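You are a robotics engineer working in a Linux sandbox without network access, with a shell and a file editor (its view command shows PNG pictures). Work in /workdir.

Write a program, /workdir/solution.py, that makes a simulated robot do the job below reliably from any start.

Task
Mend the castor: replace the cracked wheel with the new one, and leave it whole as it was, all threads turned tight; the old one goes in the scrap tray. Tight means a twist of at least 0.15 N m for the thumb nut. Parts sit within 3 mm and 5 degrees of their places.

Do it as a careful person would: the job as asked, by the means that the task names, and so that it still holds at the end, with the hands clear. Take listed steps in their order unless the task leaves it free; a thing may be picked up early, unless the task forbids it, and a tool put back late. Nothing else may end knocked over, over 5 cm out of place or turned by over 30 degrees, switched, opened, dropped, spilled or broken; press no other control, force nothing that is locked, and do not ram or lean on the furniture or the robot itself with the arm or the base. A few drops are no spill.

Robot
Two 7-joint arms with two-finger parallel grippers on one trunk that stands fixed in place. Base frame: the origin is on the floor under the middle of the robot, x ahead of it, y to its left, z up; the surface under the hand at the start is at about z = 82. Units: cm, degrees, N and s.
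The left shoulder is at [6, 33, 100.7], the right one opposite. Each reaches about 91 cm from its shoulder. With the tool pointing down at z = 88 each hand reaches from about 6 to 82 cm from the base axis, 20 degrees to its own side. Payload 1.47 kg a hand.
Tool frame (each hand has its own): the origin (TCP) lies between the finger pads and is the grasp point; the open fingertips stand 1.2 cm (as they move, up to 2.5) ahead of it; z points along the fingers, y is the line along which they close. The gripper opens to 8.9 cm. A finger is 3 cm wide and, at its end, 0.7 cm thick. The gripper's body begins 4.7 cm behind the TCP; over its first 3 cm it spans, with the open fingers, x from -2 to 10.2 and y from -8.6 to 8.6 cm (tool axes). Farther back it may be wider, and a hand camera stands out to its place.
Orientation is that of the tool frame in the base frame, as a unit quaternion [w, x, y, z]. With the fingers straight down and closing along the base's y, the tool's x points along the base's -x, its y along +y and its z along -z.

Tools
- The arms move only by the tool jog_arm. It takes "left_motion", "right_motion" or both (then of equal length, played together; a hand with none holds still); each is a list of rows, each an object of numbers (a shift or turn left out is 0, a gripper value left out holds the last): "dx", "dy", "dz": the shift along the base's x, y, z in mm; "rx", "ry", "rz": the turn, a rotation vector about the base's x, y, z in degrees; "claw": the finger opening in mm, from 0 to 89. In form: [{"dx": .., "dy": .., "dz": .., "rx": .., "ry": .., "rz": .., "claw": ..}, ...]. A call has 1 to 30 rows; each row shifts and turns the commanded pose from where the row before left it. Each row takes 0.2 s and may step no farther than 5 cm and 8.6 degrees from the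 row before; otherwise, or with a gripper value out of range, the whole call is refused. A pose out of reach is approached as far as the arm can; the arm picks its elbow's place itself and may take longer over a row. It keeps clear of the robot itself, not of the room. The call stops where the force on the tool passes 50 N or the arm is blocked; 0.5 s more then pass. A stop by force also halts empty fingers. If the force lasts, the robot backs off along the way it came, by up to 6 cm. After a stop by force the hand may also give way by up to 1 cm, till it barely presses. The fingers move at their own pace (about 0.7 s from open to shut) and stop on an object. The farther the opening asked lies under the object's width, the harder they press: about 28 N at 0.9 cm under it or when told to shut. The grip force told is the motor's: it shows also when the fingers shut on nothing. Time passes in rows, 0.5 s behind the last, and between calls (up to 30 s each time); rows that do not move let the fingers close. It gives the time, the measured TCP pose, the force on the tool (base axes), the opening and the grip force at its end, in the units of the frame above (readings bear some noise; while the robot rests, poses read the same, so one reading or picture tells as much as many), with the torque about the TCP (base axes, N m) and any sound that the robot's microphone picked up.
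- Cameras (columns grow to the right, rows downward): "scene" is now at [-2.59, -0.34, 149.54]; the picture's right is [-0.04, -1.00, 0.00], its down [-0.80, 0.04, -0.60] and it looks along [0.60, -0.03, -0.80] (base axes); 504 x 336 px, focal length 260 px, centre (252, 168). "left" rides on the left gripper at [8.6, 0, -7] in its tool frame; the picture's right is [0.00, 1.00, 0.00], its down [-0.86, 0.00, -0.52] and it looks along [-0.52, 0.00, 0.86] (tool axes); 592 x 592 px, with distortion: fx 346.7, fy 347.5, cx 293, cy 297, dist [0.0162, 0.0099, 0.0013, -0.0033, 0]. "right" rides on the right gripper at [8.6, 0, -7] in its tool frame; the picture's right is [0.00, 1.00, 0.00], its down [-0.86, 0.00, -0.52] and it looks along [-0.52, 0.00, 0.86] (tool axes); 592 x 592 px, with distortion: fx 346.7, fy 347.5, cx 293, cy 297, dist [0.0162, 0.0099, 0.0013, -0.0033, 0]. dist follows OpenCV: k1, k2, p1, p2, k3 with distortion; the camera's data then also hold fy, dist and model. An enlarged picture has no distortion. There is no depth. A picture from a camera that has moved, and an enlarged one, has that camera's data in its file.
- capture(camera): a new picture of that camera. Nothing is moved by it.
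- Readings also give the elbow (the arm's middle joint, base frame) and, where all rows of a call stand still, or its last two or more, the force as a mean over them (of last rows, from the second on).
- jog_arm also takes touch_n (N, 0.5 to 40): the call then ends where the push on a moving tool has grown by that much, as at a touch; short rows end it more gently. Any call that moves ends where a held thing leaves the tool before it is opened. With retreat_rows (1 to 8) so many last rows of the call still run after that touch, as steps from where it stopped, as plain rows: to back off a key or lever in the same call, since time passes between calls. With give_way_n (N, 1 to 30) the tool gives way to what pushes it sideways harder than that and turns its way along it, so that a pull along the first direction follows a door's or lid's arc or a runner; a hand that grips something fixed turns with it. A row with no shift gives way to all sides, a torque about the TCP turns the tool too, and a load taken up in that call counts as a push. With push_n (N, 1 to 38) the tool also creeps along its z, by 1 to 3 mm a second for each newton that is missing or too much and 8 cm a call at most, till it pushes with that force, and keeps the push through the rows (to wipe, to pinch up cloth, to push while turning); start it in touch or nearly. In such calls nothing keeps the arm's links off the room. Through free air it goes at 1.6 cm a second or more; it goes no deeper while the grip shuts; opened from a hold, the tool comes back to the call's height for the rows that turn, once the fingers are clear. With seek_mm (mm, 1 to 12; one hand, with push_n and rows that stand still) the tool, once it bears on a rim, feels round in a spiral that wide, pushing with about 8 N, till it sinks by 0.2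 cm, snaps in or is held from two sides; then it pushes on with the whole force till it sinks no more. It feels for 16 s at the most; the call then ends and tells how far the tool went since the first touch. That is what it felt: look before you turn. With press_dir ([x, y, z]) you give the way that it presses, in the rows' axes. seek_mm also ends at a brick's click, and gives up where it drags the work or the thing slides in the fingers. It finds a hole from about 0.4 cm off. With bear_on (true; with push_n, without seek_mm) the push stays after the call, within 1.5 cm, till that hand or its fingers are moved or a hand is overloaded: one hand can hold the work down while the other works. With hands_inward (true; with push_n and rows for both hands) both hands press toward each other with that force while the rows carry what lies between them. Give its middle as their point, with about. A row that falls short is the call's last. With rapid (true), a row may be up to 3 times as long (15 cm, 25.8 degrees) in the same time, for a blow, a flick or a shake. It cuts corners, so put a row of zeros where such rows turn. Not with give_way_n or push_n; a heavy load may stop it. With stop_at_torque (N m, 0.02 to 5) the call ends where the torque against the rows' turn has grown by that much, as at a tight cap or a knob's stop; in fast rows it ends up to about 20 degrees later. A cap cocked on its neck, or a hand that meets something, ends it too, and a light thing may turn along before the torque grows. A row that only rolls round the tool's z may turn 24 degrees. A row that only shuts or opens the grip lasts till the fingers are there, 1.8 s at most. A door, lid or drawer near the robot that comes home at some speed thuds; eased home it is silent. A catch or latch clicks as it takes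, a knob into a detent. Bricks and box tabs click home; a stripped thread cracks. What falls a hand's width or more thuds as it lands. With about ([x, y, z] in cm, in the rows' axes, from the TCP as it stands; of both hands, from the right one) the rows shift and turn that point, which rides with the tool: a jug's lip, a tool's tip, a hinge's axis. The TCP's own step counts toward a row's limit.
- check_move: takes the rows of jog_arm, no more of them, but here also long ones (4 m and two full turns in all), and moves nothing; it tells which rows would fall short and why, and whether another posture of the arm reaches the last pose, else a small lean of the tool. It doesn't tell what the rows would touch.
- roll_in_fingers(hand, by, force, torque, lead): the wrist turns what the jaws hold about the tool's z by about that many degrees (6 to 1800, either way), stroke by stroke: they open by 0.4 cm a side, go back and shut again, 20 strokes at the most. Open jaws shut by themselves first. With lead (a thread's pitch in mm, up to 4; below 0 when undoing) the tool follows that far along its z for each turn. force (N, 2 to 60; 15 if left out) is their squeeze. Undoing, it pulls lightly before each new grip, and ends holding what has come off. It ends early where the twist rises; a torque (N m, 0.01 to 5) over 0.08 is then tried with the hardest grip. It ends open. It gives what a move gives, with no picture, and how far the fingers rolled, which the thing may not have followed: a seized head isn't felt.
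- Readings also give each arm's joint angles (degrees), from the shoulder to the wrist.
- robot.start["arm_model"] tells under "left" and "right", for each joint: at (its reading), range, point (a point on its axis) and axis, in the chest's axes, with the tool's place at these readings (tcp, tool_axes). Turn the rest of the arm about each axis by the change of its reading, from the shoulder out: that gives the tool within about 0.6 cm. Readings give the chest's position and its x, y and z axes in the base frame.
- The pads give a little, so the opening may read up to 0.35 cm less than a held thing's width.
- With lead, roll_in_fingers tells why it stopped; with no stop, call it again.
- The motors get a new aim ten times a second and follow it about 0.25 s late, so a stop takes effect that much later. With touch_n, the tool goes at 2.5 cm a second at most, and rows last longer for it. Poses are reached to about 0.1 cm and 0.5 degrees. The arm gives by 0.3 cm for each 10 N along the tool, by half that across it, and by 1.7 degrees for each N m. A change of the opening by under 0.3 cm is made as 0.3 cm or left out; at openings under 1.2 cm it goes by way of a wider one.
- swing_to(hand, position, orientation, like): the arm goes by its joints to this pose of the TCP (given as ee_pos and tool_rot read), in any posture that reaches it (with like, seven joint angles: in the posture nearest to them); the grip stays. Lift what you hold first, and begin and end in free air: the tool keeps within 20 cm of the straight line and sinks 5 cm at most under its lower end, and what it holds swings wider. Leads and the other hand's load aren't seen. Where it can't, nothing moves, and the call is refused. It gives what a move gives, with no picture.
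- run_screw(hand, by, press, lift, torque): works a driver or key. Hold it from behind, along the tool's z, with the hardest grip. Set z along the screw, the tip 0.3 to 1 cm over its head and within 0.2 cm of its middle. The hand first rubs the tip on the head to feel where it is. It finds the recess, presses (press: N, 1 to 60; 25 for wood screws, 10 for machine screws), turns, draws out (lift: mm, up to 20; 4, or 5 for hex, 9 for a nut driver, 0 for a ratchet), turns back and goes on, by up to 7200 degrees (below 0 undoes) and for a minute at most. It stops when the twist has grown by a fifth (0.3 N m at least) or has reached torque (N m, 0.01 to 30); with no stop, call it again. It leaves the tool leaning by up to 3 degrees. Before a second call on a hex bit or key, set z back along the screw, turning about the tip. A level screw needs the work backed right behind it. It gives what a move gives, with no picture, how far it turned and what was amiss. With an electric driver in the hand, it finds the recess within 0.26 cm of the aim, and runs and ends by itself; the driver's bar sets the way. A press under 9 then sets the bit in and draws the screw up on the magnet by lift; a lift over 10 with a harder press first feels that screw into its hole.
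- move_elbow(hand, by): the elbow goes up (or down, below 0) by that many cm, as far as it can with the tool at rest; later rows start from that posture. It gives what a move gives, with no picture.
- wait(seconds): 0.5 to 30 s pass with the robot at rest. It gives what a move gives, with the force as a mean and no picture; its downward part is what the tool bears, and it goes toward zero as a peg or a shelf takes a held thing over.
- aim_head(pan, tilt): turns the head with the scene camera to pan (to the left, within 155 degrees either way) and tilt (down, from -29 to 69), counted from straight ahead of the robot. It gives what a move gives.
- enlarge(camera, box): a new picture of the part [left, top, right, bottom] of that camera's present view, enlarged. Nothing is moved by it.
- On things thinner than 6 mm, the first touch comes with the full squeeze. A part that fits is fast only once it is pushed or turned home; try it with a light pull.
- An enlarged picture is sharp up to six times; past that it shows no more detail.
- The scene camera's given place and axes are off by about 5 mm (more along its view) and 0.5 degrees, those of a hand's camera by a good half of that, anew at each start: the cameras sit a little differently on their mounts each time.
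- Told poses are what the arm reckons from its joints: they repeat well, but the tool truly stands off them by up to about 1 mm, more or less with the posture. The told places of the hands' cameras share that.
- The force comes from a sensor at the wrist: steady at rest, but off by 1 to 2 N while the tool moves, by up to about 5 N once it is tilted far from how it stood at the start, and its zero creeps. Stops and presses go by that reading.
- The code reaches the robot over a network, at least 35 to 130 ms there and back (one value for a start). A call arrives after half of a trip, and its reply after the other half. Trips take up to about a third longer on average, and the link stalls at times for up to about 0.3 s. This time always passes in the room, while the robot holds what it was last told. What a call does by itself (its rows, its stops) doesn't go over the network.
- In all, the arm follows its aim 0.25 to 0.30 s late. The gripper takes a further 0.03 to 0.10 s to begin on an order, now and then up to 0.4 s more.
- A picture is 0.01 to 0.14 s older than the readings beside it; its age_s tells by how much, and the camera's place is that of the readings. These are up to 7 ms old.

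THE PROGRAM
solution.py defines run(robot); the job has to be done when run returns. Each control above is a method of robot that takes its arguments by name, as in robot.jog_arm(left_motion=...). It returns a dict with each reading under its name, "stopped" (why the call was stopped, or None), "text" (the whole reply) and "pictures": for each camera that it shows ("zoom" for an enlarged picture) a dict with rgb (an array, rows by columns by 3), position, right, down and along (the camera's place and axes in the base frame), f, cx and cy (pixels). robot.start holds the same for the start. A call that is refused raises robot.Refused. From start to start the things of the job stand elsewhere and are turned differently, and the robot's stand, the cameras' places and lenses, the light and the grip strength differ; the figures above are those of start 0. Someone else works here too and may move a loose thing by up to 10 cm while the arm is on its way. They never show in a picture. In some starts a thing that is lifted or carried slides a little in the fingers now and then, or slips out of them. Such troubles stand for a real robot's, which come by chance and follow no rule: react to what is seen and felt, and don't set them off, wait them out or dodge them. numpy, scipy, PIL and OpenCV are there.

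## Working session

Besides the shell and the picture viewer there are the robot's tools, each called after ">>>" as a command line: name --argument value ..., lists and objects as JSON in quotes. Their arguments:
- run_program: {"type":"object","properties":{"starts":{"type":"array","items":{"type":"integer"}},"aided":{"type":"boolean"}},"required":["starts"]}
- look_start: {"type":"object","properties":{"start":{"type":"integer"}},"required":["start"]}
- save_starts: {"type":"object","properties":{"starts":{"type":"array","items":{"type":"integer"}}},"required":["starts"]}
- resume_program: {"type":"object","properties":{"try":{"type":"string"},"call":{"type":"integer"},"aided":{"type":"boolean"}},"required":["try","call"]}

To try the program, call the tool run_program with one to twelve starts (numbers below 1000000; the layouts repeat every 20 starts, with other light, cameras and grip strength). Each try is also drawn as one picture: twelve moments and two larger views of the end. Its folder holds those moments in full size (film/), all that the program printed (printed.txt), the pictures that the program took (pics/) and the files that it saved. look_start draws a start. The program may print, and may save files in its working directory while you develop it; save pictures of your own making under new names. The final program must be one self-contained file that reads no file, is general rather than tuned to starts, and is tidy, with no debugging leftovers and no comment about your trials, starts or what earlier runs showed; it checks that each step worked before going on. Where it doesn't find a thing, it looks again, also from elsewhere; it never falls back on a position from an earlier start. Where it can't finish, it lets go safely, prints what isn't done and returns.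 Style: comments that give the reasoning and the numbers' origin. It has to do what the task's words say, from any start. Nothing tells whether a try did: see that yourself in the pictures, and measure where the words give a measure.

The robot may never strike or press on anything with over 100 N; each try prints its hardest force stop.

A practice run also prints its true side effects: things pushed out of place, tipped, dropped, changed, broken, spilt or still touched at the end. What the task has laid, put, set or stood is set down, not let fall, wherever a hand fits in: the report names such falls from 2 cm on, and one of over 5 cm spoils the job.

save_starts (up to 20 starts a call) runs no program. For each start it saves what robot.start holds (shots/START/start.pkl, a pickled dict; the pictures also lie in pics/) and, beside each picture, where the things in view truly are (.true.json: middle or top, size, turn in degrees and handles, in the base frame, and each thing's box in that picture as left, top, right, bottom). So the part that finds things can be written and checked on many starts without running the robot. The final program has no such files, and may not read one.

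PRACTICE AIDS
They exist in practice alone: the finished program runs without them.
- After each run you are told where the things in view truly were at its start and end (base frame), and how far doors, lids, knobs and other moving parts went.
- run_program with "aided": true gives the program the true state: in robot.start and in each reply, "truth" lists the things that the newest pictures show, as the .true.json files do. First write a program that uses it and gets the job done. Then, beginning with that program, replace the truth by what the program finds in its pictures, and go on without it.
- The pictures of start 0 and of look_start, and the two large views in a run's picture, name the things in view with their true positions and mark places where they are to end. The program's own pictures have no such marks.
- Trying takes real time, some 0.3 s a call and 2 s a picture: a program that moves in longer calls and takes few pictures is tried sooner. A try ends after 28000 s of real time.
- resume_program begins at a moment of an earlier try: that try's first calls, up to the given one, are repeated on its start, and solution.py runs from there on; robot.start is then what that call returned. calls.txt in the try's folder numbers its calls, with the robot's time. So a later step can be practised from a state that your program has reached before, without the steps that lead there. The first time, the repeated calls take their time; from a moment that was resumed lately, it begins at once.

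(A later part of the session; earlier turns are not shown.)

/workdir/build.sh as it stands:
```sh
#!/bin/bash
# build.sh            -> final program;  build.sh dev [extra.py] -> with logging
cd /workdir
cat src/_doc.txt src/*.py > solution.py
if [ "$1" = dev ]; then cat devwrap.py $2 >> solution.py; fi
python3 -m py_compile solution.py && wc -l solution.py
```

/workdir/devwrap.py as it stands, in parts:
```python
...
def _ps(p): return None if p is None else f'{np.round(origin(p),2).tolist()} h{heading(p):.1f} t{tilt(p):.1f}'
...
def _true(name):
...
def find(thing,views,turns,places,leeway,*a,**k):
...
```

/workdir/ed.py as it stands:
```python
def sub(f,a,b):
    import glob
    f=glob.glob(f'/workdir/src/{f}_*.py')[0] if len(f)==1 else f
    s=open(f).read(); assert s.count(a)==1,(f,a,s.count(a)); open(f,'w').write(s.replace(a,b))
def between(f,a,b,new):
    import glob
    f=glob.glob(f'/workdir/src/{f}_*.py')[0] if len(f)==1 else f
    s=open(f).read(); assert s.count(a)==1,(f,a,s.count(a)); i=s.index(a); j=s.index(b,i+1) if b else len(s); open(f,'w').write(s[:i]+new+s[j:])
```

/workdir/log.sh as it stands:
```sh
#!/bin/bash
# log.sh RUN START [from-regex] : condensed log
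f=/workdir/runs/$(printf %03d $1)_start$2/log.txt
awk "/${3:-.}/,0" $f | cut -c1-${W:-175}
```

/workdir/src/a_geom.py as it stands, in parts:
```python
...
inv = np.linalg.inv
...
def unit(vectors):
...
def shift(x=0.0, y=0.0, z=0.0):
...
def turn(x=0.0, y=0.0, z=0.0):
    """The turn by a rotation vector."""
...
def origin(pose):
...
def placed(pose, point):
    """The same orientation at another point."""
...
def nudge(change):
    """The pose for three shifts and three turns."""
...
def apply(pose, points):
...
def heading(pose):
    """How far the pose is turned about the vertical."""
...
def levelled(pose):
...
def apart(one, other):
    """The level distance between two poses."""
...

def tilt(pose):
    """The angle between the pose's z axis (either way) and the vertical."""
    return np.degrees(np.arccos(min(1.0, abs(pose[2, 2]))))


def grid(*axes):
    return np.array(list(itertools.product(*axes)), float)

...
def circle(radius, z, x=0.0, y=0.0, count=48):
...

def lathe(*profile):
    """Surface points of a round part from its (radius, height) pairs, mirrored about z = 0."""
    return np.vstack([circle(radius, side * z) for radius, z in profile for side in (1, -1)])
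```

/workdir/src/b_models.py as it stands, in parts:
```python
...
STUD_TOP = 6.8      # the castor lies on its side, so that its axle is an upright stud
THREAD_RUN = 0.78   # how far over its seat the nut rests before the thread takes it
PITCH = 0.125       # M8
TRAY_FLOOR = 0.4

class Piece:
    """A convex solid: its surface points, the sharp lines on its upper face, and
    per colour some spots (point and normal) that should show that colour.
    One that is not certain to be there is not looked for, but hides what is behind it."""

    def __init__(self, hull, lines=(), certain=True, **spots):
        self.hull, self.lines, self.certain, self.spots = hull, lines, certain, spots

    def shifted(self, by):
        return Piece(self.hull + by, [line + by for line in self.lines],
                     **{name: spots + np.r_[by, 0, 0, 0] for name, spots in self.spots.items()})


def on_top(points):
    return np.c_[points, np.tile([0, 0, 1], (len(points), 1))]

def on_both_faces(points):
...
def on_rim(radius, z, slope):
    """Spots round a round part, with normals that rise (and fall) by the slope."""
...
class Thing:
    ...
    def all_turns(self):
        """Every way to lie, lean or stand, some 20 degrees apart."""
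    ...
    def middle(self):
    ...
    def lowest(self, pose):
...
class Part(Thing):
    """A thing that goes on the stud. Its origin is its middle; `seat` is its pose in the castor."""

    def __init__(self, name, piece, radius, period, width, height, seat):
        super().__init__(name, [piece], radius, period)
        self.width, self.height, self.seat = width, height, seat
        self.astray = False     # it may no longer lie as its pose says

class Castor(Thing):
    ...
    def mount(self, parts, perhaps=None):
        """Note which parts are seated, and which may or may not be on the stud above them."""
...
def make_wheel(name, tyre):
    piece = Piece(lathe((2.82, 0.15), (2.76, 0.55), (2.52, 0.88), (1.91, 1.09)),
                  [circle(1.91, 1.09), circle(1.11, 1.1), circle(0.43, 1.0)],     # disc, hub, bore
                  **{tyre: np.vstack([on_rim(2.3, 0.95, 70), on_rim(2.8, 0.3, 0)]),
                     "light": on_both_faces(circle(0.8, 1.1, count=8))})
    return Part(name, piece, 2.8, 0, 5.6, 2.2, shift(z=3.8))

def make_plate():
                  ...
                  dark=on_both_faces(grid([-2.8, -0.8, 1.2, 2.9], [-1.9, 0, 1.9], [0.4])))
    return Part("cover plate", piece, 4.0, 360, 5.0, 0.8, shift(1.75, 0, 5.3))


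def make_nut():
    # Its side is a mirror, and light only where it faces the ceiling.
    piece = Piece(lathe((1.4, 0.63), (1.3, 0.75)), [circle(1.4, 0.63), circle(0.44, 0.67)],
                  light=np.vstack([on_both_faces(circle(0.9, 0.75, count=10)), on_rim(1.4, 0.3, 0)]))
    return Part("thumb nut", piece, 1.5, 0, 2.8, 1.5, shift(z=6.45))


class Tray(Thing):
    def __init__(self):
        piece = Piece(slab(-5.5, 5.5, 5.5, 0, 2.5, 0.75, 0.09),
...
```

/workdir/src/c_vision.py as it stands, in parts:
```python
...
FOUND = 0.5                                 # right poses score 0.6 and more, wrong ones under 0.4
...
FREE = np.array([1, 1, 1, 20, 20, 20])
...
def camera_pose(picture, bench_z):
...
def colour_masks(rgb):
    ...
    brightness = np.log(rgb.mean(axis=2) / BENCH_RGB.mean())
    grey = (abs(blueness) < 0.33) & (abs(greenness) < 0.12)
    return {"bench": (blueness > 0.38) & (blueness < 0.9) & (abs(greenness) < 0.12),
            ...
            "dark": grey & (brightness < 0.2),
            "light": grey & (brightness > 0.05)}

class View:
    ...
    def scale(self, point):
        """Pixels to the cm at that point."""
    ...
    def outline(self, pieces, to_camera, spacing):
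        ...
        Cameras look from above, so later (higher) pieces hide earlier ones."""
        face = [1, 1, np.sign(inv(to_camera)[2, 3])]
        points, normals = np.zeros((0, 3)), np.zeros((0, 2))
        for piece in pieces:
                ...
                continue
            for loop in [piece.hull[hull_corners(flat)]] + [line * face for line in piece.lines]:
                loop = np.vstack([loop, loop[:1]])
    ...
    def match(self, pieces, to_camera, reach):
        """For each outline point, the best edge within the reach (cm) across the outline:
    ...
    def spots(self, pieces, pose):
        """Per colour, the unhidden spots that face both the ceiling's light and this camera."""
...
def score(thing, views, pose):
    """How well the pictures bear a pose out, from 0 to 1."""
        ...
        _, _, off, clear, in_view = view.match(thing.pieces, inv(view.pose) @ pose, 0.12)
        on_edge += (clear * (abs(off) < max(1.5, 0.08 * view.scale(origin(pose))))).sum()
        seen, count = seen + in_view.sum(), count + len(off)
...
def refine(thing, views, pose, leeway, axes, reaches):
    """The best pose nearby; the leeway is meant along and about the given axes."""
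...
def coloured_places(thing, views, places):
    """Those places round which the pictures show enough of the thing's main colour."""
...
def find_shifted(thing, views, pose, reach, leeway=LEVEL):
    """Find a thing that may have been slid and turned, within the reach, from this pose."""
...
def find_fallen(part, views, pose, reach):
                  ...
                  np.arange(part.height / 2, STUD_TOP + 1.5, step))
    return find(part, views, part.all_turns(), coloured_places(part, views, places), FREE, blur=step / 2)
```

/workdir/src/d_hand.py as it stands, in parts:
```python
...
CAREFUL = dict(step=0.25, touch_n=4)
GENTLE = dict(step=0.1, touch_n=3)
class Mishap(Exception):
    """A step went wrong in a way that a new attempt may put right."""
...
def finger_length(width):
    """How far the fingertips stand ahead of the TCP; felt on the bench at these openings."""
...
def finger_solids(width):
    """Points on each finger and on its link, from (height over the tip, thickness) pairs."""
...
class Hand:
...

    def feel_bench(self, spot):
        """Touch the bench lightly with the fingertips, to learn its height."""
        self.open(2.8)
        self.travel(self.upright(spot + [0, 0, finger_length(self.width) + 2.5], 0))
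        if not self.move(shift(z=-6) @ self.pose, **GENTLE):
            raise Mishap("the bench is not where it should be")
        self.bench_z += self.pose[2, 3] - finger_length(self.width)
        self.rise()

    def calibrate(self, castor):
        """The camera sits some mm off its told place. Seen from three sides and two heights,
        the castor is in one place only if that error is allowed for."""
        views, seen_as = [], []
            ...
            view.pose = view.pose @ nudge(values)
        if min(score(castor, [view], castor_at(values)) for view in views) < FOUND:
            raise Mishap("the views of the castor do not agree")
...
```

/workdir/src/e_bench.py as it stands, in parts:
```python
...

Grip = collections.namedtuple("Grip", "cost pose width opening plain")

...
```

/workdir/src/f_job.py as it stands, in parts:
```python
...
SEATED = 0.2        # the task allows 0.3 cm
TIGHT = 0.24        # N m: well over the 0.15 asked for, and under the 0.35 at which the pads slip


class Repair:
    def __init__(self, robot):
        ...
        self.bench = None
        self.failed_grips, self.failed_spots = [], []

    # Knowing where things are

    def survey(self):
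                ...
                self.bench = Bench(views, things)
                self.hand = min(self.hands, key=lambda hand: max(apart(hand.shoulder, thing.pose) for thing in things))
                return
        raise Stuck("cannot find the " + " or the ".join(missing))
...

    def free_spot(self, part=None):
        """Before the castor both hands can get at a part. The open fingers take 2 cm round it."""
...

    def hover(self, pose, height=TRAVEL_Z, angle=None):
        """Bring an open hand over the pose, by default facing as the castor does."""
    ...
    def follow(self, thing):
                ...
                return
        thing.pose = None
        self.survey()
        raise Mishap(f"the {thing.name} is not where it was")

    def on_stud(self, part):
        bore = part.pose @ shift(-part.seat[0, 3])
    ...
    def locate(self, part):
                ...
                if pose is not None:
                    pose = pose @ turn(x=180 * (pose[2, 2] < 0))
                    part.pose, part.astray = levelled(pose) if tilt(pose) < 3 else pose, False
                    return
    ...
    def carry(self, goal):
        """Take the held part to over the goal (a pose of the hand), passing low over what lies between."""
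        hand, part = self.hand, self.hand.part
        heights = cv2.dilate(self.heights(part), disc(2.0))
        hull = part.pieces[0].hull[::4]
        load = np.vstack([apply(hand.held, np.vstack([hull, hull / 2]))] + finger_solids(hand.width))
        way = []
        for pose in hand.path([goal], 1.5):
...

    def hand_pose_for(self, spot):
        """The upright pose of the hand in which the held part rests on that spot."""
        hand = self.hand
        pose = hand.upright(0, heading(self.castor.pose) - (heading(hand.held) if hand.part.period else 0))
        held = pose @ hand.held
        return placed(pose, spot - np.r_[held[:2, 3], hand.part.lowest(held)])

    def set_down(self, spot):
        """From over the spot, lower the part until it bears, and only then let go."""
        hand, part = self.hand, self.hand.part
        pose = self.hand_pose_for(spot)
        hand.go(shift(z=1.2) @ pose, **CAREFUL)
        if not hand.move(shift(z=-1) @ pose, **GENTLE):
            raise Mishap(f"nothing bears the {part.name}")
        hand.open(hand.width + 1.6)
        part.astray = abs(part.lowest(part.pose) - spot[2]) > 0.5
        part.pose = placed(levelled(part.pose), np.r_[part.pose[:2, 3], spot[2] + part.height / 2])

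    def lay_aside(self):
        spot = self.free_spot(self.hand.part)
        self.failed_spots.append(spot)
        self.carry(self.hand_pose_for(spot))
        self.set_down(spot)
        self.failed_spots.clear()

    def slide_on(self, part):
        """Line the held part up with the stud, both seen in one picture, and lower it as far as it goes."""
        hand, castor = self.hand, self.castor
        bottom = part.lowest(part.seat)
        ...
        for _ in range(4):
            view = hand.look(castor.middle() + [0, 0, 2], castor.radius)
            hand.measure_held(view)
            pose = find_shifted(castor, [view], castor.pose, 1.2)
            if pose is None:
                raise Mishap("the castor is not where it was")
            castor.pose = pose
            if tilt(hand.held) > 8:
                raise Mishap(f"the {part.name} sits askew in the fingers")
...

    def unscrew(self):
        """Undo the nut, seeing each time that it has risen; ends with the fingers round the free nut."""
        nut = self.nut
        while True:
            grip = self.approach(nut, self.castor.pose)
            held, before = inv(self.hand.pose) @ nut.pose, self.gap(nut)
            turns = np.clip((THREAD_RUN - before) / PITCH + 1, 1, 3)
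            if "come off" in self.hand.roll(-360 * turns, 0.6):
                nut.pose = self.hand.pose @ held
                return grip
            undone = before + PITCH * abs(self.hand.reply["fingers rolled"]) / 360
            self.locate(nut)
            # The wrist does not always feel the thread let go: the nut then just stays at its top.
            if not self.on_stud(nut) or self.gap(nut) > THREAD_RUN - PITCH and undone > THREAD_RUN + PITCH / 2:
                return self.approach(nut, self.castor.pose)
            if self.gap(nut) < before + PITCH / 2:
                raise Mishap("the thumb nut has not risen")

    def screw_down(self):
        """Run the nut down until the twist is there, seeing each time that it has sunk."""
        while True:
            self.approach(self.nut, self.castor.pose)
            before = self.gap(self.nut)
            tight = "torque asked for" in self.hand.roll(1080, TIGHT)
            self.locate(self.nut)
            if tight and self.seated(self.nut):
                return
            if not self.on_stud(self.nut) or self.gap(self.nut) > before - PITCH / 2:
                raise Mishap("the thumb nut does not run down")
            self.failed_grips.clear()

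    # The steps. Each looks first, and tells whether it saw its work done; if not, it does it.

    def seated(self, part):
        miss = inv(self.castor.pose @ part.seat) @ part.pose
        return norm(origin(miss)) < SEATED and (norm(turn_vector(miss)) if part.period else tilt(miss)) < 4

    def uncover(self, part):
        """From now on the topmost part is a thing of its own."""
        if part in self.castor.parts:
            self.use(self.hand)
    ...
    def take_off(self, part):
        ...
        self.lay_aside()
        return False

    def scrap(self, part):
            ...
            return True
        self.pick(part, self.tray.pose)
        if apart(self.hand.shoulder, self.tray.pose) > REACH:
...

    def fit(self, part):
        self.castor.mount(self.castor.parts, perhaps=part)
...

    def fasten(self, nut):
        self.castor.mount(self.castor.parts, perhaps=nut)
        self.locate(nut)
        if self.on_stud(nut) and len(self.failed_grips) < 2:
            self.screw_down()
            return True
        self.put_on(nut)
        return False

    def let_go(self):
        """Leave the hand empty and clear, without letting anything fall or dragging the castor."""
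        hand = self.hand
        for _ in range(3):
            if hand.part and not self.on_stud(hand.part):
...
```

```bash
cd /workdir && cp -r src src_v1 && python3 - <<'EOF'
from ed import *
# geometry
between('a','def tilt(pose):','def grid','''def tilt(pose):
    """The angle between the pose's z axis and straight up."""
    return np.degrees(np.arccos(np.clip(pose[2, 2], -1, 1)))


''')
between('a','def lathe(','','''def lathe(*profile):
    """Surface points of a round part from its (radius, height) pairs."""
    return np.vstack([circle(radius, z) for radius, z in profile])
''')
# models
between('b','class Piece:','def on_top','''class Piece:
    """A convex solid: its surface points, the sharp lines on its upper face (and on its lower one,
    if that differs), and per colour some spots (point and normal) that should show that colour.
    One that is not certain to be there is not looked for, but hides what is behind it."""

    def __init__(self, hull, lines=(), lines_below=(), certain=True, **spots):
        self.hull, self.lines, self.certain, self.spots = hull, list(lines), certain, spots
        self.lines_below = list(lines_below) or [line * [1, 1, -1] for line in lines]

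    def shifted(self, by):
        return Piece(self.hull + by, [line + by for line in self.lines],
                     **{name: spots + np.r_[by, 0, 0, 0] for name, spots in self.spots.items()})


''')
sub('b','''width, height, seat):
        super().__init__(name, [piece], radius, period)
        self.width, self.height, self.seat = width, height, seat
''','''seat, reversible=True):
        super().__init__(name, [piece], radius, period)
        self.seat, self.reversible = seat, reversible
        _, self.width, self.height = np.ptp(piece.hull, axis=0)
''')
sub('b','''    piece = Piece(lathe((2.82, 0.15), (2.76, 0.55), (2.52, 0.88), (1.91, 1.09)),
''','''    half = lathe((2.82, 0.15), (2.76, 0.55), (2.52, 0.88), (1.91, 1.09))
    piece = Piece(np.vstack([half, -half]),
''')
sub('b','2.8, 0, 5.6, 2.2, shift(z=3.8))','2.8, 0, shift(z=3.77))')
sub('b','4.0, 360, 5.0, 0.8, shift','4.0, 360, shift')
between('b','def make_nut','class Tray','''def make_nut():
    """Its top is flat and its underside a shallow cone."""
    piece = Piece(lathe((1.31, 0.76), (1.4, 0.65), (1.4, -0.46), (0.75, -0.74)),
                  [circle(1.4, 0.65), circle(0.44, 0.7)], [circle(1.4, -0.46), circle(0.44, -0.68)],
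                  light=np.vstack([on_both_faces(circle(0.9, 0.75, count=10)), on_rim(1.4, 0.3, 0)]))
    return Part("thumb nut", piece, 1.5, 0, shift(z=6.48), reversible=False)


''')
sub('b','THREAD_RUN = 0.78','THREAD_RUN = 0.75')
# vision
sub('c','grey = (abs(blueness) < 0.33)','grey = (abs(blueness) < 0.36)')
sub('c','(brightness > 0.05)}','(brightness > -0.3)}     # even in the hand\'s shadow')
sub('c','        face = [1, 1, np.sign(inv(to_camera)[2, 3])]\n','        from_above = inv(to_camera)[2, 3] > 0\n')
sub('c','+ [line * face for line in piece.lines]:','+ (piece.lines if from_above else piece.lines_below):')
sub('c','(clear * (abs(off) < max(1.5, 0.08 * view.scale(origin(pose))))).sum()','(clear * np.exp(-(off / max(1.8, 0.1 * view.scale(origin(pose)))) ** 2)).sum()')
between('c','    return find(part, views, part.all_turns()','','''    pose = find(part, views, part.all_turns(), coloured_places(part, views, places), FREE, blur=step / 2)
    if pose is None:
        return None
    if part.reversible:
        return pose @ turn(x=180 * (tilt(pose) > 90))

    # Its faces differ too little for the search to tell them apart, so fit it either way up.
    poses = [refine(part, views, pose @ over, FREE, np.eye(4), (0.2, 0.12, 0.08))
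             for over in (np.eye(4), shift(z=0.19) @ turn(x=180))]     # the shift keeps the rim in place
    return max(poses, key=lambda pose: score(part, views, pose))
''')
# hand
between('d','    def feel_bench','    def calibrate','''    def feel_bench(self, spot):
        """Touch the bench lightly with the fingertips, to learn its height."""
        self.open(2.8)
        self.travel(self.upright(spot + [0, 0, finger_length(self.width) + 2.5], 0))
        touched = self.move(shift(z=-4) @ self.pose, **GENTLE)
        level = self.pose[2, 3] - finger_length(self.width)
        if not touched or level > 0.7:      # the thinnest part that might lie there is 0.8 cm
            raise Mishap("the bench is not where it should be")
        self.bench_z += level
        self.rise()

''')
sub('d','''        the castor is in one place only if that error is allowed for."""''','''        the castor is in one place only if that error is allowed for. Tells whether it was."""''')
sub('d','''                raise Mishap("the castor is not where it was")
''','''                return False
''')
between('d','        if min(score(castor, [view]','','''        if min(score(castor, [view], castor_at(values)) for view in views) > FOUND:
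            self.camera_error, self.calibrated, castor.pose = nudge(values), True, castor_at(values)
        return self.calibrated
''')
# bench
between('e','Grip = collections','','''def pitch_to_lay(held):
    """How the hand leans to put a part down that sits so in it. At 35 degrees its camera is 2 cm off the bench."""
    return np.clip(-np.degrees(np.arctan2(held[0, 2], held[2, 2])), -35, 0)


Grip = collections.namedtuple("Grip", "cost pose width opening plain")


def possible_grips(part, heights, bench):
    """Ways to take the part by its rim. A plain one is square, centred and deep, so that the part
    can go on the stud from it; the others are for a part that leans or lies in a tight place."""
    heights = cv2.dilate(heights, disc(0.2))
    for angle in range(0, 360, 90 if part.period else 10):
        across = (part.pose @ turn(z=angle))[:3, 1]
        if abs(across[2]) > 0.6:
            continue
        width = np.ptp(apply(part.pose, part.pieces[0].hull) @ across)
        ahead = unit(np.cross(across, [0, 0, 1]))
        square = shift(*origin(part.pose))
        square[:3, :3] = np.c_[ahead, across, np.cross(ahead, across)]
        for pitch, aside, shallow, narrow in itertools.product((0, 20, 45), (0, -1, 1), (0, 1), (0, 1)):
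            depth = 0.1 if shallow else 0.36 * part.height      # of the fingertips under the part's middle
            pose = square @ turn(y=pitch) @ shift(aside, 0, finger_length(width) - depth)

            # Let go at up to 50 degrees, a part falls flat. Upside down, it takes two goes, by way of its rim.
            held = inv(pose) @ part.pose
            if tilt(turn(y=pitch_to_lay(held)) @ held) > max(50, tilt(part.pose) - 70):
                continue
            opening = width + (0.7 if narrow else 1.7)
            points = apply(pose, np.vstack(finger_solids(width) + finger_solids(opening) + [HAND_BODY]))
            overlap = max(0.0, (read_plan(heights, points) - points[:, 2]).max())
            oddness = pitch / 45 + abs(aside) + shallow + round(abs(width - part.width)) + 4 * abs(across[2])
            cost = 10 * overlap + 6 * bench.unseen(points).mean() + oddness + 0.4 * narrow
            yield Grip(cost, pose, width, opening, oddness < 0.4 and tilt(part.pose) < 6)
''')
# job
sub('f','''        self.failed_grips, self.failed_spots = [], []
''','''        self.failed_grips, self.failed_spots = [], []
        self.torque = TIGHT
''')
sub('f','''                self.hand = min(self.hands, key=lambda hand: max(apart(hand.shoulder, thing.pose) for thing in things))
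''','''                self.hand = min(self.hands, key=lambda hand: (
                    not hand.reaches(self.castor.pose), max(apart(hand.shoulder, thing.pose) for thing in things)))
''')
between('f','    def free_spot','    def hover','''    @contextlib.contextmanager
    def free_spot(self, part=None):
        """A spot before the castor, where both hands can get at a part; the open fingers take 2 cm
        round it. Unless all goes well there, the next one is chosen elsewhere."""
        spot = self.bench.free_spot(self.heights(part), origin(self.castor.pose) - [6, 0, 0],
                                    (part.radius if part else 1) + 2, self.failed_spots)
        self.failed_spots.append(spot)
        yield spot
        self.failed_spots.clear()

    def lose(self, thing):
        """The castor or the tray is nowhere near where it was: survey the bench again."""
        thing.pose = None
        self.survey()
        raise Mishap(f"the {thing.name} is not where it was")

    def use(self, hand):
        if hand is not self.hand:
            self.hand.park()
            self.hand = hand
        if not hand.calibrated:
            with self.free_spot() as spot:
                hand.feel_bench(spot)
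            if not hand.calibrate(self.castor):
                self.lose(self.castor)
        return hand

''')
sub('f','''                return
        thing.pose = None
        self.survey()
        raise Mishap(f"the {thing.name} is not where it was")
''','''                return
        self.lose(thing)
''')
sub('f','''                    pose = pose @ turn(x=180 * (pose[2, 2] < 0))
''','')
sub('f','''        """Take the held part to over the goal (a pose of the hand), passing low over what lies between."""
        hand, part = self.hand, self.hand.part
        heights = cv2.dilate(self.heights(part), disc(2.0))
        hull = part.pieces[0].hull[::4]
        load = np.vstack([apply(hand.held, np.vstack([hull, hull / 2]))] + finger_solids(hand.width))
''','''        """Take the held part to over the goal (a pose of the hand). It passes low, so that a slip does
        no harm, but clear of a wheel, which someone may have moved anywhere."""
        hand, part = self.hand, self.hand.part
        heights = np.maximum(cv2.dilate(self.heights(part), disc(2.0)), np.float32(self.new.height - 0.5))
        hull = part.pieces[0].hull[::4]
        load = np.vstack([apply(hand.held, np.vstack([hull, hull / 2])), HAND_BODY] + finger_solids(hand.width))
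''')
between('f','    def hand_pose_for','    def slide_on','''    def hand_pose_for(self, spot):
        """The pose of the hand in which the held part rests on that spot."""
        hand = self.hand
        wanted = heading(self.castor.pose) - (heading(hand.held) if hand.part.period else 0)
        pose = hand.upright(0, wanted) @ turn(y=pitch_to_lay(hand.held))
        held = pose @ hand.held
        return placed(pose, spot - np.r_[held[:2, 3], hand.part.lowest(held)])

    def set_down(self, spot):
        """From over the spot, lower the part until it bears, and only then let go."""
        hand, part = self.hand, self.hand.part
        pose = self.hand_pose_for(spot)
        hand.go(shift(z=1.2) @ pose, **CAREFUL)
        if not hand.move(shift(z=-1) @ pose, **GENTLE):
            raise Mishap(f"nothing bears the {part.name}")
        if part.lowest(part.pose) > spot[2] + 0.6:
            raise Mishap(f"something lies under the {part.name}")
        hand.open(hand.width + 1.6)
        part.astray = tilt(part.pose) > 10
        part.pose = placed(levelled(part.pose), np.r_[part.pose[:2, 3], spot[2] + part.height / 2])

    def lay_aside(self):
        with self.free_spot(self.hand.part) as spot:
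            self.carry(self.hand_pose_for(spot))
            self.set_down(spot)

''')
between('f','    def unscrew','    # The steps.','''    def unscrew(self):
        """Undo the nut, seeing each time that it has risen; ends with the fingers round the free nut."""
        nut = self.nut
        while True:
            grip = self.approach(nut, self.castor.pose)
            held, before = inv(self.hand.pose) @ nut.pose, self.gap(nut)
            turns_left = (THREAD_RUN - before) / PITCH
            if not self.on_stud(nut) or turns_left < 0.6 and self.twist_off():
                return grip
            if "come off" in self.hand.roll(-360 * np.clip(turns_left + 1, 1, 3), LOOSENING):
                nut.pose = self.hand.pose @ held
                return grip
            self.locate(nut)
            if self.on_stud(nut) and self.gap(nut) < min(before + PITCH / 2, THREAD_RUN - PITCH) or turns_left < 0.6:
                raise Mishap("the thumb nut does not come off")
            self.failed_grips.clear()

    def twist_off(self):
        """At its top the nut drops back into the thread whenever it is let go, so the last stroke is
        made under a light pull. Tells whether the nut came away."""
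        hand = self.hand
        hand.go(hand.upright(origin(hand.pose), hand.middle_heading - 120))
        hand.grip(self.nut, self.nut.width)
        for _ in range(8):
            hand.jog([{"rz": 7.5}] * 4, push_n=3, press_dir=[0, 0, 1])
            if self.gap(self.nut) > THREAD_RUN + 0.4:
                return True
        hand.open(hand.width + 1.6)
        return False

    def screw_down(self):
        """Run the nut down for as long as it is seen to sink; tells whether the twist was reached."""
        while True:
            self.approach(self.nut, self.castor.pose)
            before = self.gap(self.nut)
            tight = "torque asked for" in self.hand.roll(1080, self.torque)
            self.locate(self.nut)
            if tight or not self.on_stud(self.nut) or self.gap(self.nut) > before - PITCH / 2:
                return tight
            self.failed_grips.clear()

''')
sub('f','''TIGHT = 0.24        # N m: well over the 0.15 asked for, and under the 0.35 at which the pads slip
''','''TIGHT = 0.24        # N m: well over the 0.15 asked for, and under the 0.35 at which the pads slip
LOOSENING = 0.6     # N m: all that the pads can give
''')
between('f','        self.pick(part, self.tray.pose)','    def fit(','''        if not self.pick(part, self.tray.pose):
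            self.lay_aside()
            return False
        for _ in range(3):
            spot = origin(self.tray.pose) + [0, 0, TRAY_FLOOR]
            self.carry(self.hand_pose_for(spot))
            self.sight(self.tray)
            if apart(self.tray.pose, shift(*spot)) < 0.6:
                self.set_down(spot)
                return False
        raise Mishap("the scrap tray does not stay put")

''')
sub('f','''            view = hand.look(castor.middle() + [0, 0, 2], castor.radius)
            hand.measure_held(view)
            pose = find_shifted(castor, [view], castor.pose, 1.2)
            if pose is None:
                raise Mishap("the castor is not where it was")
            castor.pose = pose
''','''            self.sight(castor)
''')
sub('f','''    def slide_on(self, part):
        """Line the held part up with the stud, both seen in one picture, and lower it as far as it goes."""
''','''    def sight(self, target):
        """Measure the held part and its target in one picture, so that the camera's errors cancel."""
        view = self.hand.look(target.middle() + [0, 0, 2], target.radius + 1)
        self.hand.measure_held(view)
        pose = find_shifted(target, [view], target.pose, 1.2)
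        if pose is None:
            raise Mishap(f"the {target.name} is not where it was")
        target.pose = pose

    def slide_on(self, part):
        """Line the held part up with the stud, and lower it as far as it goes."""
''')
between('f','    def fasten','    def let_go','''    def fasten(self, nut):
        self.castor.mount(self.castor.parts, perhaps=nut)
        self.locate(nut)
        tight = self.on_stud(nut) and self.screw_down()
        if not self.seated(nut):
            self.put_on(nut)        # or start it afresh, if it has not taken the thread
            return False
        if not tight:
            self.torque = max(0.18, self.torque - 0.02)
            raise Mishap("the fingers slip on the thumb nut")
        return True

''')
EOF
grep -n "self.follow(self.castor)" src/f_job.py; ./build.sh dev
```

```text
132:        self.follow(self.castor)
1390 solution.py
```

```bash
cd /workdir && grep CAL runs/019_start3/log.txt && cat > x_common.py <<'EOF'
def _quick(robot, mounted, cal, bench_z, at, new):
    """Job state for a resumed experiment."""
    job=Repair(robot); h=job.hand; h.bench_z=bench_z; h.calibrated=True; h.camera_error=nudge(cal)
    job.castor.pose=shift(*at); job.tray.pose=shift(at[0],at[1]+18); job.new.pose=shift(*new,1.09)
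    for p in job.castor.parts: p.pose=job.castor.pose@p.seat
    job.castor.mount(job.castor.parts[:mounted])
    job.bench=Bench.__new__(Bench); job.bench.eye=np.array([-2,0,67.]); job.bench.bare=np.float32((CELLS[...,0]>at[0]-19)&(CELLS[...,0]<at[0]+10)&(CELLS[...,1]<at[1]+26))
    return job
_ff=find_fallen
def find_fallen(part,views,pose,reach):
    p=_ff(part,views,pose,reach)
    if p is not None and not part.reversible:
        q=refine(part,views,p@shift(z=.19)@turn(x=180),FREE,np.eye(4),(0.2,0.12,0.08))
        print('  FACE',_ps(p),round(score(part,views,p),3),'other',_ps(q),round(score(part,views,q),3),'true',_true(part.name) and _true(part.name).get('tilt'))
    return p
EOF
```

```text
  CAL right bench 82.009 [-0.01 -0.18 -0.2 ] [-0.08 -0.06  0.3 ] [48.03, -8.02, 0.0] h0.0 t0.0 ([49.0, -8.0, 85.4], -90.0)
```

```bash
cd /workdir && cat > x.py <<'EOF'
def _run(robot):
    job=_quick(robot,3,[-0.01,-0.18,-0.2,-0.08,-0.06,0.3],82.009,(48,-8),(42.1,-21.3)); h=job.hand; nut=job.nut
    h.open(4.5)
    job.see_through(job.take_off,nut); print('Done: off')
    # turn it over on purpose
    nut.pose=nut.pose@turn(x=180)
    job.pick(nut,nut.pose); job.lay_aside(); job.locate(nut)
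    nut.pose=nut.pose@turn(x=180)
    job.pick(nut,nut.pose); job.lay_aside(); print('Done: flipped')
    job.see_through(job.take_off,nut); print('Done: righted')
    job.uncover(job.plate)
    for part in (job.plate,job.new):
        job.locate(part); job.pick(part,part.pose); h.rise()
        robot.aim_head(pan=-10,tilt=35)
        for a in (40,85):
            h.move(shift(30,-6,44)@turn(y=a))
            p=robot.capture(camera='scene')['pictures']['scene']; q=apply(inv(camera_pose(p,82)),origin(part.pose))
            u,v=252+260*q[0]/q[2],168+260*q[1]/q[2]
            robot.enlarge(camera='scene',box=[int(u-45),int(v-30),int(u+45),int(v+30)])
        h.move(shift(36,-8,20)); job.lay_aside(); h.rise()
EOF
./build.sh dev "x_common.py x.py"
```

```text
1425 solution.py
```

>>> resume_program --try "019_start3" --call 63 --aided true

```text
start 3: the program ran to its end; ended at 568 s after 84 calls; force stops 0; side effects: none; picture: runs/023_start3/film.png
truly, at the start (base frame, cm): wheel middle [42.1, -21.3, 83.1], turned -107.0 degrees; black cover plate middle [49.8, -8.0, 87.3], turned -90.0 degrees; thumb nut middle [48.0, -8.0, 88.5], turned -90.0 degrees; cracked wheel middle [48.0, -8.0, 85.8], turned -90.0 degrees; scrap top [48.0, 10.0, 82.4], turned -90.0 degrees; scrap tray middle [48.0, 10.0, 83.2], turned -90.0 degrees; castor housing middle [49.0, -8.0, 85.4], turned -90.0 degrees; sponge middle [63.0, -20.0, 83.6]; silver binder clip arm middle [63.9, -32.3, 83.4], turned to -0.0 degrees (shut 0.0, open 30.0); black binder clip arm middle [62.1, -39.7, 83.4], turned to -0.0 degrees (shut 0.0, open 30.0); silver binder clip middle [64.0, -33.1, 82.7], turned -170.0 degrees; black binder clip middle [61.3, -40.0, 82.7], turned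 110.0 degrees; pen pot middle [63.0, -4.0, 86.9], turned 90.0 degrees; sharpener crank middle [73.0, 17.6, 93.2], turned to 0.0 degrees (shut 0.0, open 360.0)
truly, at the end (base frame, cm): wheel middle [42.1, -21.3, 83.1], turned -107.0 degrees; black cover plate middle [49.4, -8.1, 87.3], turned -88.0 degrees; thumb nut middle [36.8, -3.4, 82.7], turned 125.0 degrees; cracked wheel middle [47.7, -8.2, 85.8], turned -88.0 degrees; scrap top [48.0, 10.0, 82.4], turned -90.0 degrees; castor housing middle [48.7, -8.2, 85.4], turned -88.0 degrees; pen pot middle [63.0, -4.0, 86.9], turned 90.0 degrees; scrap tray middle [48.0, 10.0, 83.2], turned -90.0 degrees; sponge middle [63.0, -20.0, 83.6]; sharpener crank middle [73.0, 17.6, 93.2], turned to 0.0 degrees (shut 0.0, open 360.0); white marking chalk middle [72.8, -30.1, 82.3], turned 115.0 degrees; red pencil middle [86.0, -10.0, 82.4], turned 158.0 degrees
truly, parts that move: silver binder clip arm turns from 0 (shut) to 30 (open) degrees: -0 at the start, -0 to -0 on the way, -0 at the end; black binder clip arm turns from 0 (shut) to 30 (open) degrees: -0 at the start, -0 to -0 on the way, -0 at the end; sharpener crank turns from 0 (shut) to 360 (open) degrees: 0 at the start, 0 to 0 on the way, 0 at the end
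Trying again: the right hand fell short (stopped in row 2 (right hand) DONE 1 ^^^^^^^^^^^^
  File "solution.py", line 1373, in g
    print(f"> {name} {[x.name for x in a if hasattr(x,'name')]}"); r=f(s,*a,**k)
                                                                     ~^^^^^^^^^^
  File "solution.py", line 1060, in approach
    hand.travel(grip.pose @ shift(z=4))
    ~~~~~~~~~~~^^^^^^^^^^^^^^^^^^^^^^^^
  File "solution.py", line 702, in travel
    self.go(above)
    ~~~~~~~^^^^^^^
  File "solution.py", line 692, in go
    raise Mishap(f"the {self.side} hand fell short ({stopped or 'out of reach'})")
<run_path>.Mishap: the right hand fell short (out of reach)


END robot time 567.8 calls 82 pics 23 cpu 116
```

```bash
cd /workdir && W=190 ./log.sh 23 3 | grep -E "Done|Trying|FACE|GRIP|CRASH|Error|nut \[(level|free)|press_dir|stopped in" | head -60
```

```text
  GRIP 0.04 [47.98, -8.02, 9.17] h0.6 t0.6 4.5 True
  #14 t346 jog_ r n4 {'push_n': 3, 'press_dir': [0, 0, 1]} [47.98, -8.0, 91.27] h131.8 t0.3 j7 79.6 w2.77 g28.4 F[0.1, -0.2, -3.5]  
  #15 t348 jog_ r n4 {'push_n': 3, 'press_dir': [0, 0, 1]} [48.0, -8.01, 91.32] h161.6 t0.2 j7 50.1 w2.73 g27.8 F[0.0, -0.3, -1.2]  
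  #16 t349 jog_ r n4 {'push_n': 3, 'press_dir': [0, 0, 1]} [48.0, -7.98, 91.39] h-167.9 t0.3 j7 20.0 w2.69 g27.7 F[-0.2, -0.4, -2.2]  
  #17 t350 jog_ r n4 {'push_n': 3, 'press_dir': [0, 0, 1]} [47.98, -7.97, 91.45] h-137.5 t0.3 j7 -9.9 w2.77 g27.6 F[0.1, -0.5, -2.8]  
  #18 t352 jog_ r n4 {'push_n': 3, 'press_dir': [0, 0, 1]} [47.96, -7.98, 91.52] h-108.0 t0.3 j7 -39.4 w2.81 g27.6 F[0.0, -0.7, -2.6]  
  #19 t353 jog_ r n4 {'push_n': 3, 'press_dir': [0, 0, 1]} [47.97, -8.0, 91.59] h-78.1 t0.4 j7 -69.0 w2.81 g27.4 F[0.1, -0.6, -3.0]  
  #20 t355 jog_ r n4 {'push_n': 3, 'press_dir': [0, 0, 1]} [48.0, -8.03, 91.65] h-48.3 t0.4 j7 -98.5 w2.77 g28.0 F[0.3, 0.4, -3.0]  
  #22 t357 jog_ r n2 {'touch_n': 6} [48.0, -8.03, 91.61] h-48.2 t0.4 j7 -98.6 w2.77 g28.5 F[0.1, 0.3, -1.4] stopped in row 2 (right hand): the force on the tool changed by as much as was ask
Trying again: the right hand fell short (stopped in row 2 (right hand): the force on the tool changed by as much as was asked; the commanded pose now lies on the row's line, as far along as 
  #23 t359 jog_ r n11  [42.9, -8.43, 91.96] h-23.2 t0.6 j7 -123.3 w1.44 g0.0 F[0.3, -0.9, -0.2] stopped in row 6 (right hand): the held thing left the tool; the commanded pose is now the mea
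  find thumb nut [free] v[29, 31, 33] n61064: None s0.00 18.2s TRUE [35.6, -6.2, 1.3] tilt 90
  find thumb nut [free] v[36, 38, 40] n61002: None s0.00 19.2s TRUE [35.6, -6.2, 1.3] tilt 90
  find thumb nut [free] v[43, 45, 47] n121931: [35.64, -6.27, 1.34] h-18.8 t92.1 s0.67 42.9s ERR [0.04, -0.07, 0.04] dyaw 0.0 truetilt 90
  FACE [35.65, -6.27, 1.34] h-31.0 t92.1 0.663 other [35.45, -6.14, 1.34] h151.1 t87.2 0.647 true 90
  find thumb nut [free] v[49, 51, 53] n926: [35.61, -6.24, 1.26] h27.5 t89.4 s0.81 0.9s ERR [0.01, -0.04, -0.04] dyaw 0.0 truetilt 90
  FACE [35.61, -6.24, 1.26] h24.5 t89.4 0.819 other [35.42, -6.13, 1.27] h95.3 t89.9 0.708 true 90
  find thumb nut [level] v[57] n68: [35.63, -6.25, 1.26] h24.7 t89.4 s0.79 0.1s ERR [0.03, -0.05, -0.04] dyaw 0.0 truetilt 90
  GRIP 0.66 [34.98, -5.95, 3.12] h146.9 t20.2 4.5 False
  #63 t511 jog_ r n23 {'touch_n': 3} [36.26, -3.31, 84.94] h2.0 t34.7 j7 -93.8 w2.81 g27.9 F[-0.2, -0.3, -0.4] stopped in row 13 (right hand): the force on the tool changed by as much as was
  find thumb nut [free] v[70, 72, 74] n77080: [36.82, -3.4, 0.67] h7.2 t1.0 s0.81 28.1s ERR [0.02, -0.0, -0.03] dyaw 0.0 truetilt 0
  FACE [36.82, -3.4, 0.67] h-20.3 t0.8 0.813 other [36.82, -3.4, 0.84] h-94.7 t179.5 0.794 true 0
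  find thumb nut [free] v[76, 78, 80] n1554: [36.81, -3.39, 0.63] h6.4 t0.3 s0.93 0.7s ERR [0.01, 0.01, -0.07] dyaw 0.0 truetilt 0
  FACE [36.81, -3.39, 0.63] h12.5 t0.3 0.923 other [36.81, -3.39, 0.81] h117.3 t179.6 0.919 true 0
Done: off
CRASH Traceback (most recent call last):
```

```bash
cd /workdir && sed -n '62,88p' runs/023_start3/calls.txt | tr '\n' ';'; cat > x.py <<'EOF'
def _run(robot):
    job=_quick(robot,3,[-0.01,-0.18,-0.2,-0.08,-0.06,0.3],82.009,(48,-8),(42.1,-21.3)); h=job.hand; nut=job.nut
    def rep(tag):
        v=h.look(np.array([48,-8,5.]),7); n=_true('thumb nut'); c=_true('castor')
        print('REP',tag,h.reading('ee_pos'),round(heading(h.pose)),h.reading('ft_force'),h.reading('ft_torque'),n['centre'],n['yaw'],n.get('tilt'),c['centre'],c['yaw'],c.get('tilt'))
    rep('start')
    for k in range(8):
        h.jog([{"rz": 7.5}] * 4, push_n=3, press_dir=[0, 0, 1]); rep(k)
    for k in range(4):
        h.jog([{"dz": 0.7},{},{}]); rep('up')
EOF
./build.sh dev "x_common.py x.py"
```

```text
62 320.0 s jog_arm;63 321.0 s jog_arm;64 321.1 s capture;65 321.1 s capture;66 322.2 s jog_arm;67 323.6 s jog_arm;68 324.6 s jog_arm;69 325.8 s jog_arm;70 325.9 s enlarge;71 328.6 s jog_arm;72 329.4 s jog_arm;73 330.8 s jog_arm;74 330.9 s enlarge;75 335.5 s jog_arm;76 342.2 s jog_arm;77 343.8 s jog_arm;78 344.8 s jog_arm;79 346.2 s jog_arm;80 347.6 s jog_arm;81 349.1 s jog_arm;82 350.5 s jog_arm;83 351.9 s jog_arm;84 353.4 s jog_arm;85 354.8 s jog_arm;86 355.6 s jog_arm;87 356.8 s jog_arm;88 358.6 s jog_arm;1415 solution.py
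```

>>> resume_program --try "023_start3" --call 78 --aided true

```text
start 3: the program ran to its end; ended at 363 s after 27 calls; force stops 0; side effects: wh nut is still touched; picture: runs/024_start3/film.png
truly, at the start (base frame, cm): wheel middle [42.1, -21.3, 83.1], turned -107.0 degrees; black cover plate middle [49.8, -8.0, 87.3], turned -90.0 degrees; thumb nut middle [48.0, -8.0, 88.5], turned -90.0 degrees; cracked wheel middle [48.0, -8.0, 85.8], turned -90.0 degrees; scrap top [48.0, 10.0, 82.4], turned -90.0 degrees; scrap tray middle [48.0, 10.0, 83.2], turned -90.0 degrees; castor housing middle [49.0, -8.0, 85.4], turned -90.0 degrees; sponge middle [63.0, -20.0, 83.6]; silver binder clip arm middle [63.9, -32.3, 83.4], turned to -0.0 degrees (shut 0.0, open 30.0); black binder clip arm middle [62.1, -39.7, 83.4], turned to -0.0 degrees (shut 0.0, open 30.0); silver binder clip middle [64.0, -33.1, 82.7], turned -170.0 degrees; black binder clip middle [61.3, -40.0, 82.7], turned 110.0 degrees; pen pot middle [63.0, -4.0, 86.9], turned 90.0 degrees; sharpener crank middle [73.0, 17.6, 93.2], turned to 0.0 degrees (shut 0.0, open 360.0)
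truly, at the end (base frame, cm): wheel middle [42.1, -21.3, 83.1], turned -107.0 degrees; black cover plate middle [49.7, -8.0, 87.3], turned -89.0 degrees; thumb nut middle [48.0, -8.0, 90.0], turned -91.0 degrees; cracked wheel middle [48.0, -8.0, 85.8], turned -89.0 degrees; scrap top [48.0, 10.0, 82.4], turned -90.0 degrees; castor housing middle [49.0, -8.0, 85.4], turned -89.0 degrees; pen pot middle [63.0, -4.0, 86.9], turned 90.0 degrees; scrap tray middle [48.0, 10.0, 83.2], turned -90.0 degrees; sponge middle [63.0, -20.0, 83.6]; silver binder clip arm middle [63.9, -32.3, 83.4], turned to -0.0 degrees (shut 0.0, open 30.0); silver binder clip middle [64.0, -33.1, 82.7], turned -170.0 degrees; white marking chalk middle [72.8, -30.1, 82.3], turned 115.0 degrees; sharpener crank middle [73.0, 17.6, 93.2], turned to 0.0 degrees (shut 0.0, open 360.0); black binder clip arm middle [62.1, -39.7, 83.4], turned to -0.0 degrees (shut 0.0, open 30.0); black binder clip middle [61.3, -40.0, 82.7], turned 110.0 degrees; red pencil middle [86.0, -10.0, 82.4], turned 158.0 degrees
truly, parts that move: silver binder clip arm turns from 0 (shut) to 30 (open) degrees: -0 at the start, -0 to -0 on the way, -0 at the end; black binder clip arm turns from 0 (shut) to 30 (open) degrees: -0 at the start, -0 to -0 on the way, -0 at the end; sharpener crank turns from 0 (shut) to 360 (open) degrees: 0 at the start, 0 to 0 on the way, 0 at the end
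 DONE 0 
END robot time 363.2 calls 25 pics 13 cpu 1
```

```bash
cd /workdir && W=190 ./log.sh 24 3 | grep -E "REP"; W=170 ./log.sh 23 3 | sed -n '8,26p'
```

```text
REP start [47.95 -8.   91.18] 102 [ 0.1 -0.7 -0.3] [ 0.09  0.03 -0.01] [48.0, -8.0, 89.2] -131.0 0 [49.0, -8.0, 85.4] -90.0 0
REP 0 [48.02 -8.03 91.25] 132 [-1.8 -1.6 -2.7] [ 0.05  0.   -0.32] [48.0, -8.0, 89.2] -130.0 0 [49.0, -8.0, 85.4] -89.0 0
REP 1 [47.96 -8.   91.32] 161 [-0.6 -0.9 -0.7] [ 0.06  0.05 -0.48] [48.0, -8.0, 89.2] -130.0 0 [49.0, -8.0, 85.4] -89.0 0
REP 2 [48.01 -7.98 91.4 ] -168 [ 0.3 -0.3 -2.6] [ 0.04 -0.01 -0.08] [48.0, -8.0, 89.2] -130.0 0 [49.0, -8.0, 85.4] -89.0 0
REP 3 [48.02 -7.94 91.45] -138 [-0.1  0.1 -2.6] [ 0.06  0.03 -0.07] [48.0, -8.0, 89.2] -130.0 0 [49.0, -8.0, 85.4] -89.0 0
REP 4 [47.99 -8.01 91.51] -108 [-0.1 -0.3 -2.7] [ 0.07  0.   -0.19] [48.0, -8.0, 89.2] -130.0 0 [49.0, -8.0, 85.4] -89.0 0
REP 5 [47.98 -7.94 91.56] -78 [-0.9  0.8 -1. ] [ 0.1  -0.01 -0.22] [48.0, -8.0, 89.2] -130.0 0 [49.0, -8.0, 85.4] -89.0 0
REP 6 [48.02 -8.02 91.76] -48 [ 0.1 -0.2 -1. ] [ 0.01  0.02 -0.01] [48.0, -8.0, 89.4] -121.0 0 [49.0, -8.0, 85.4] -89.0 0
REP 7 [48.01 -8.   92.14] -18 [-0.1 -0.8 -1. ] [ 0.12 -0.01 -0.01] [48.0, -8.0, 89.7] -91.0 0 [49.0, -8.0, 85.4] -89.0 0
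REP up [48.02 -7.99 92.21] -18 [ 0.1 -0.7 -0.7] [ 0.11  0.02 -0.01] [48.0, -8.0, 89.8] -91.0 0 [49.0, -8.0, 85.4] -89.0 0
REP up [48.01 -7.99 92.2 ] -18 [ 0.1 -0.6 -0.8] [ 0.08  0.03 -0.01] [48.0, -8.0, 89.8] -91.0 0 [49.0, -8.0, 85.4] -89.0 0
REP up [48.02 -8.   92.3 ] -18 [ 0.  -0.8 -1. ] [ 0.13  0.   -0.01] [48.0, -8.0, 89.9] -91.0 0 [49.0, -8.0, 85.4] -89.0 0
REP up [48.02 -7.97 92.37] -18 [-0.2 -0.5 -0.9] [ 0.07 -0.03 -0.01] [48.0, -8.0, 90.0] -91.0 0 [49.0, -8.0, 85.4] -89.0 0
> pick ['thumb nut']
> unscrew []
> approach ['thumb nut']
  #6 t329 jog_ r n1  [48.04, -7.94, 96.98] h0.1 t0.4 j7 -148.2 w4.52 g0.1 F[0.0, -0.2, -0.4]  
  #7 t329 jog_ r n1  [47.91, -8.0, 96.96] h0.6 t0.6 j7 -148.1 w4.52 g0.0 F[0.1, -0.7, -0.2]  
  #8 t331 jog_ r n4 {'touch_n': 6} [48.03, -7.94, 95.21] h0.6 t0.9 j7 -147.3 w4.52 g0.0 F[0.0, -0.7, -0.1]  
  find castor [level] v[9] n25: [48.0, -8.05, -0.0] h0.5 t0.0 s0.87 0.5s ERR [-0.0, -0.04, -0.0] dyaw 0.5 truetilt 0
  find thumb nut [stud] v[9] n12: [47.99, -8.03, 7.19] h0.4 t1.0 s0.98 0.1s ERR [-0.01, -0.03, -0.01] dyaw 0.0 truetilt 0
  #10 t336 jog_ r n17 {'touch_n': 4} [48.02, -8.0, 91.22] h0.1 t0.7 j7 -146.3 w4.52 g0.1 F[0.1, -0.5, -0.5]  
  GRIP 0.04 [47.98, -8.02, 9.17] h0.6 t0.6 4.5 True
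  #11 t342 jog_ r n30  [48.02, -7.96, 91.18] h139.3 t0.5 j7 72.1 w4.52 g0.2 F[-0.1, -0.7, 0.0]  
  #12 t344 jog_ r n5  [47.99, -7.98, 91.17] h102.1 t0.2 j7 109.2 w4.52 g0.0 F[-0.4, -0.6, -0.3]  
> grip ['thumb nut']
  #13 t345 jog_ r n1  [47.98, -7.99, 91.19] h102.1 t0.2 j7 109.2 w2.81 g27.9 F[0.1, -0.7, -0.3]  
  held [-0.06  0.   -1.97]
  #14 t346 jog_ r n4 {'push_n': 3, 'press_dir': [0, 0, 1]} [47.98, -8.0, 91.27] h131.8 t0.3 j7 79.6 w2.77 g28.4 F[0.1, -0.2, -3.5]  
  #15 t348 jog_ r n4 {'push_n': 3, 'press_dir': [0, 0, 1]} [48.0, -8.01, 91.32] h161.6 t0.2 j7 50.1 w2.73 g27.8 F[0.0, -0.3, -1.2]  
  #16 t349 jog_ r n4 {'push_n': 3, 'press_dir': [0, 0, 1]} [48.0, -7.98, 91.39] h-167.9 t0.3 j7 20.0 w2.69 g27.7 F[-0.2, -0.4, -2.2]  
  #17 t350 jog_ r n4 {'push_n': 3, 'press_dir': [0, 0, 1]} [47.98, -7.97, 91.45] h-137.5 t0.3 j7 -9.9 w2.77 g27.6 F[0.1, -0.5, -2.8]  
```

```bash
cd /workdir && cat > t9.py <<'EOF'
import pickle,glob,re,sys
for d in sorted(sum([glob.glob(f'runs/{int(r):03d}_*') for r in sys.argv[1:]],[])):
    L=pickle.load(open(d+'/finds.pkl','rb')); ev=[]
    for e in L:
        if e['name']=='thumb nut' and e['true'] and e['pose'] is not None: ev.append((e['views'][0]['n'],f"[{e['true']['yaw']:.0f} z{e['pose'][2,3]:.2f}]"))
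    t0=0; end=999
    for l in open(d+'/log.txt'):
        m=re.match(r'  #(\d+) t(\d+) (\w+) (\w)',l)
        if m:
            n=int(m[1])
            if m[3]=='roll': dur=int(m[2])-t0; hd=re.search(r' h(\S+) t',l)[1]
            t0=int(m[2])
        m=re.search(r"'fingers rolled': (\S+), 'strokes': (\d+)",l)
        if m: ev.append((n,f"roll{m[1][:-2]}/{m[2]}/{dur}s"+(' OFF h'+hd if 'come off' in l else '')))
        if l.startswith('Done') and end==999: end=n+1
    s=[]; 
    for n,x in sorted(ev):
        if n<=end and not(s and x[0]=='[' and s[-1].split()[0]==x.split()[0]): s.append(x)
    print(d[5:],' '.join(s))
EOF
python3 t9.py 18 19
```

```text
018_start0 [-90 z6.42] roll-910/6/74s [81 z6.75] roll-990/7/74s [-11 z7.09] roll-490/3/25s OFF h20.0 [100 z0.75]
018_start1 [-90 z6.44] roll-1010/6/67s [-179 z6.78] roll-990/6/66s [85 z7.12] roll-240/2/9s OFF h-59.9 [25 z0.75]
019_start18 [-45 z6.46] roll-710/5/63s [-67 z6.70] roll-1020/6/67s [-129 z7.06] roll-470/3/24s OFF h35.2 [12 z0.75]
019_start2 [-90 z6.45] roll-910/6/74s [82 z6.75] roll-940/6/74s [-59 z7.09] roll-610/4/46s OFF h-0.3 [-171 z0.75]
019_start3 [-90 z6.45] roll-900/6/74s [73 z6.77] roll-940/6/74s [-71 z7.09] roll-697/5/53s [-131 z7.21] [-128 z7.21] roll-386/3/37s [-128 z7.21] roll-120/2/8s OFF h11.7 [-20 z0.75]
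019_start4 [-90 z6.42] roll-900/6/74s [73 z6.74] roll-980/6/74s [-35 z7.08] roll-310/2/10s OFF h19.9 [-107 z0.75]
019_start5 [-90 z6.48] roll-910/6/73s [82 z6.78] roll-950/6/75s [-51 z7.12] roll-480/3/23s OFF h9.1 [60 z0.75]
019_start6 [-90 z6.48] roll-730/5/62s [-98 z6.73] roll-950/6/73s [131 z7.07] roll-660/4/37s OFF h10.4 [61 z0.75]
```

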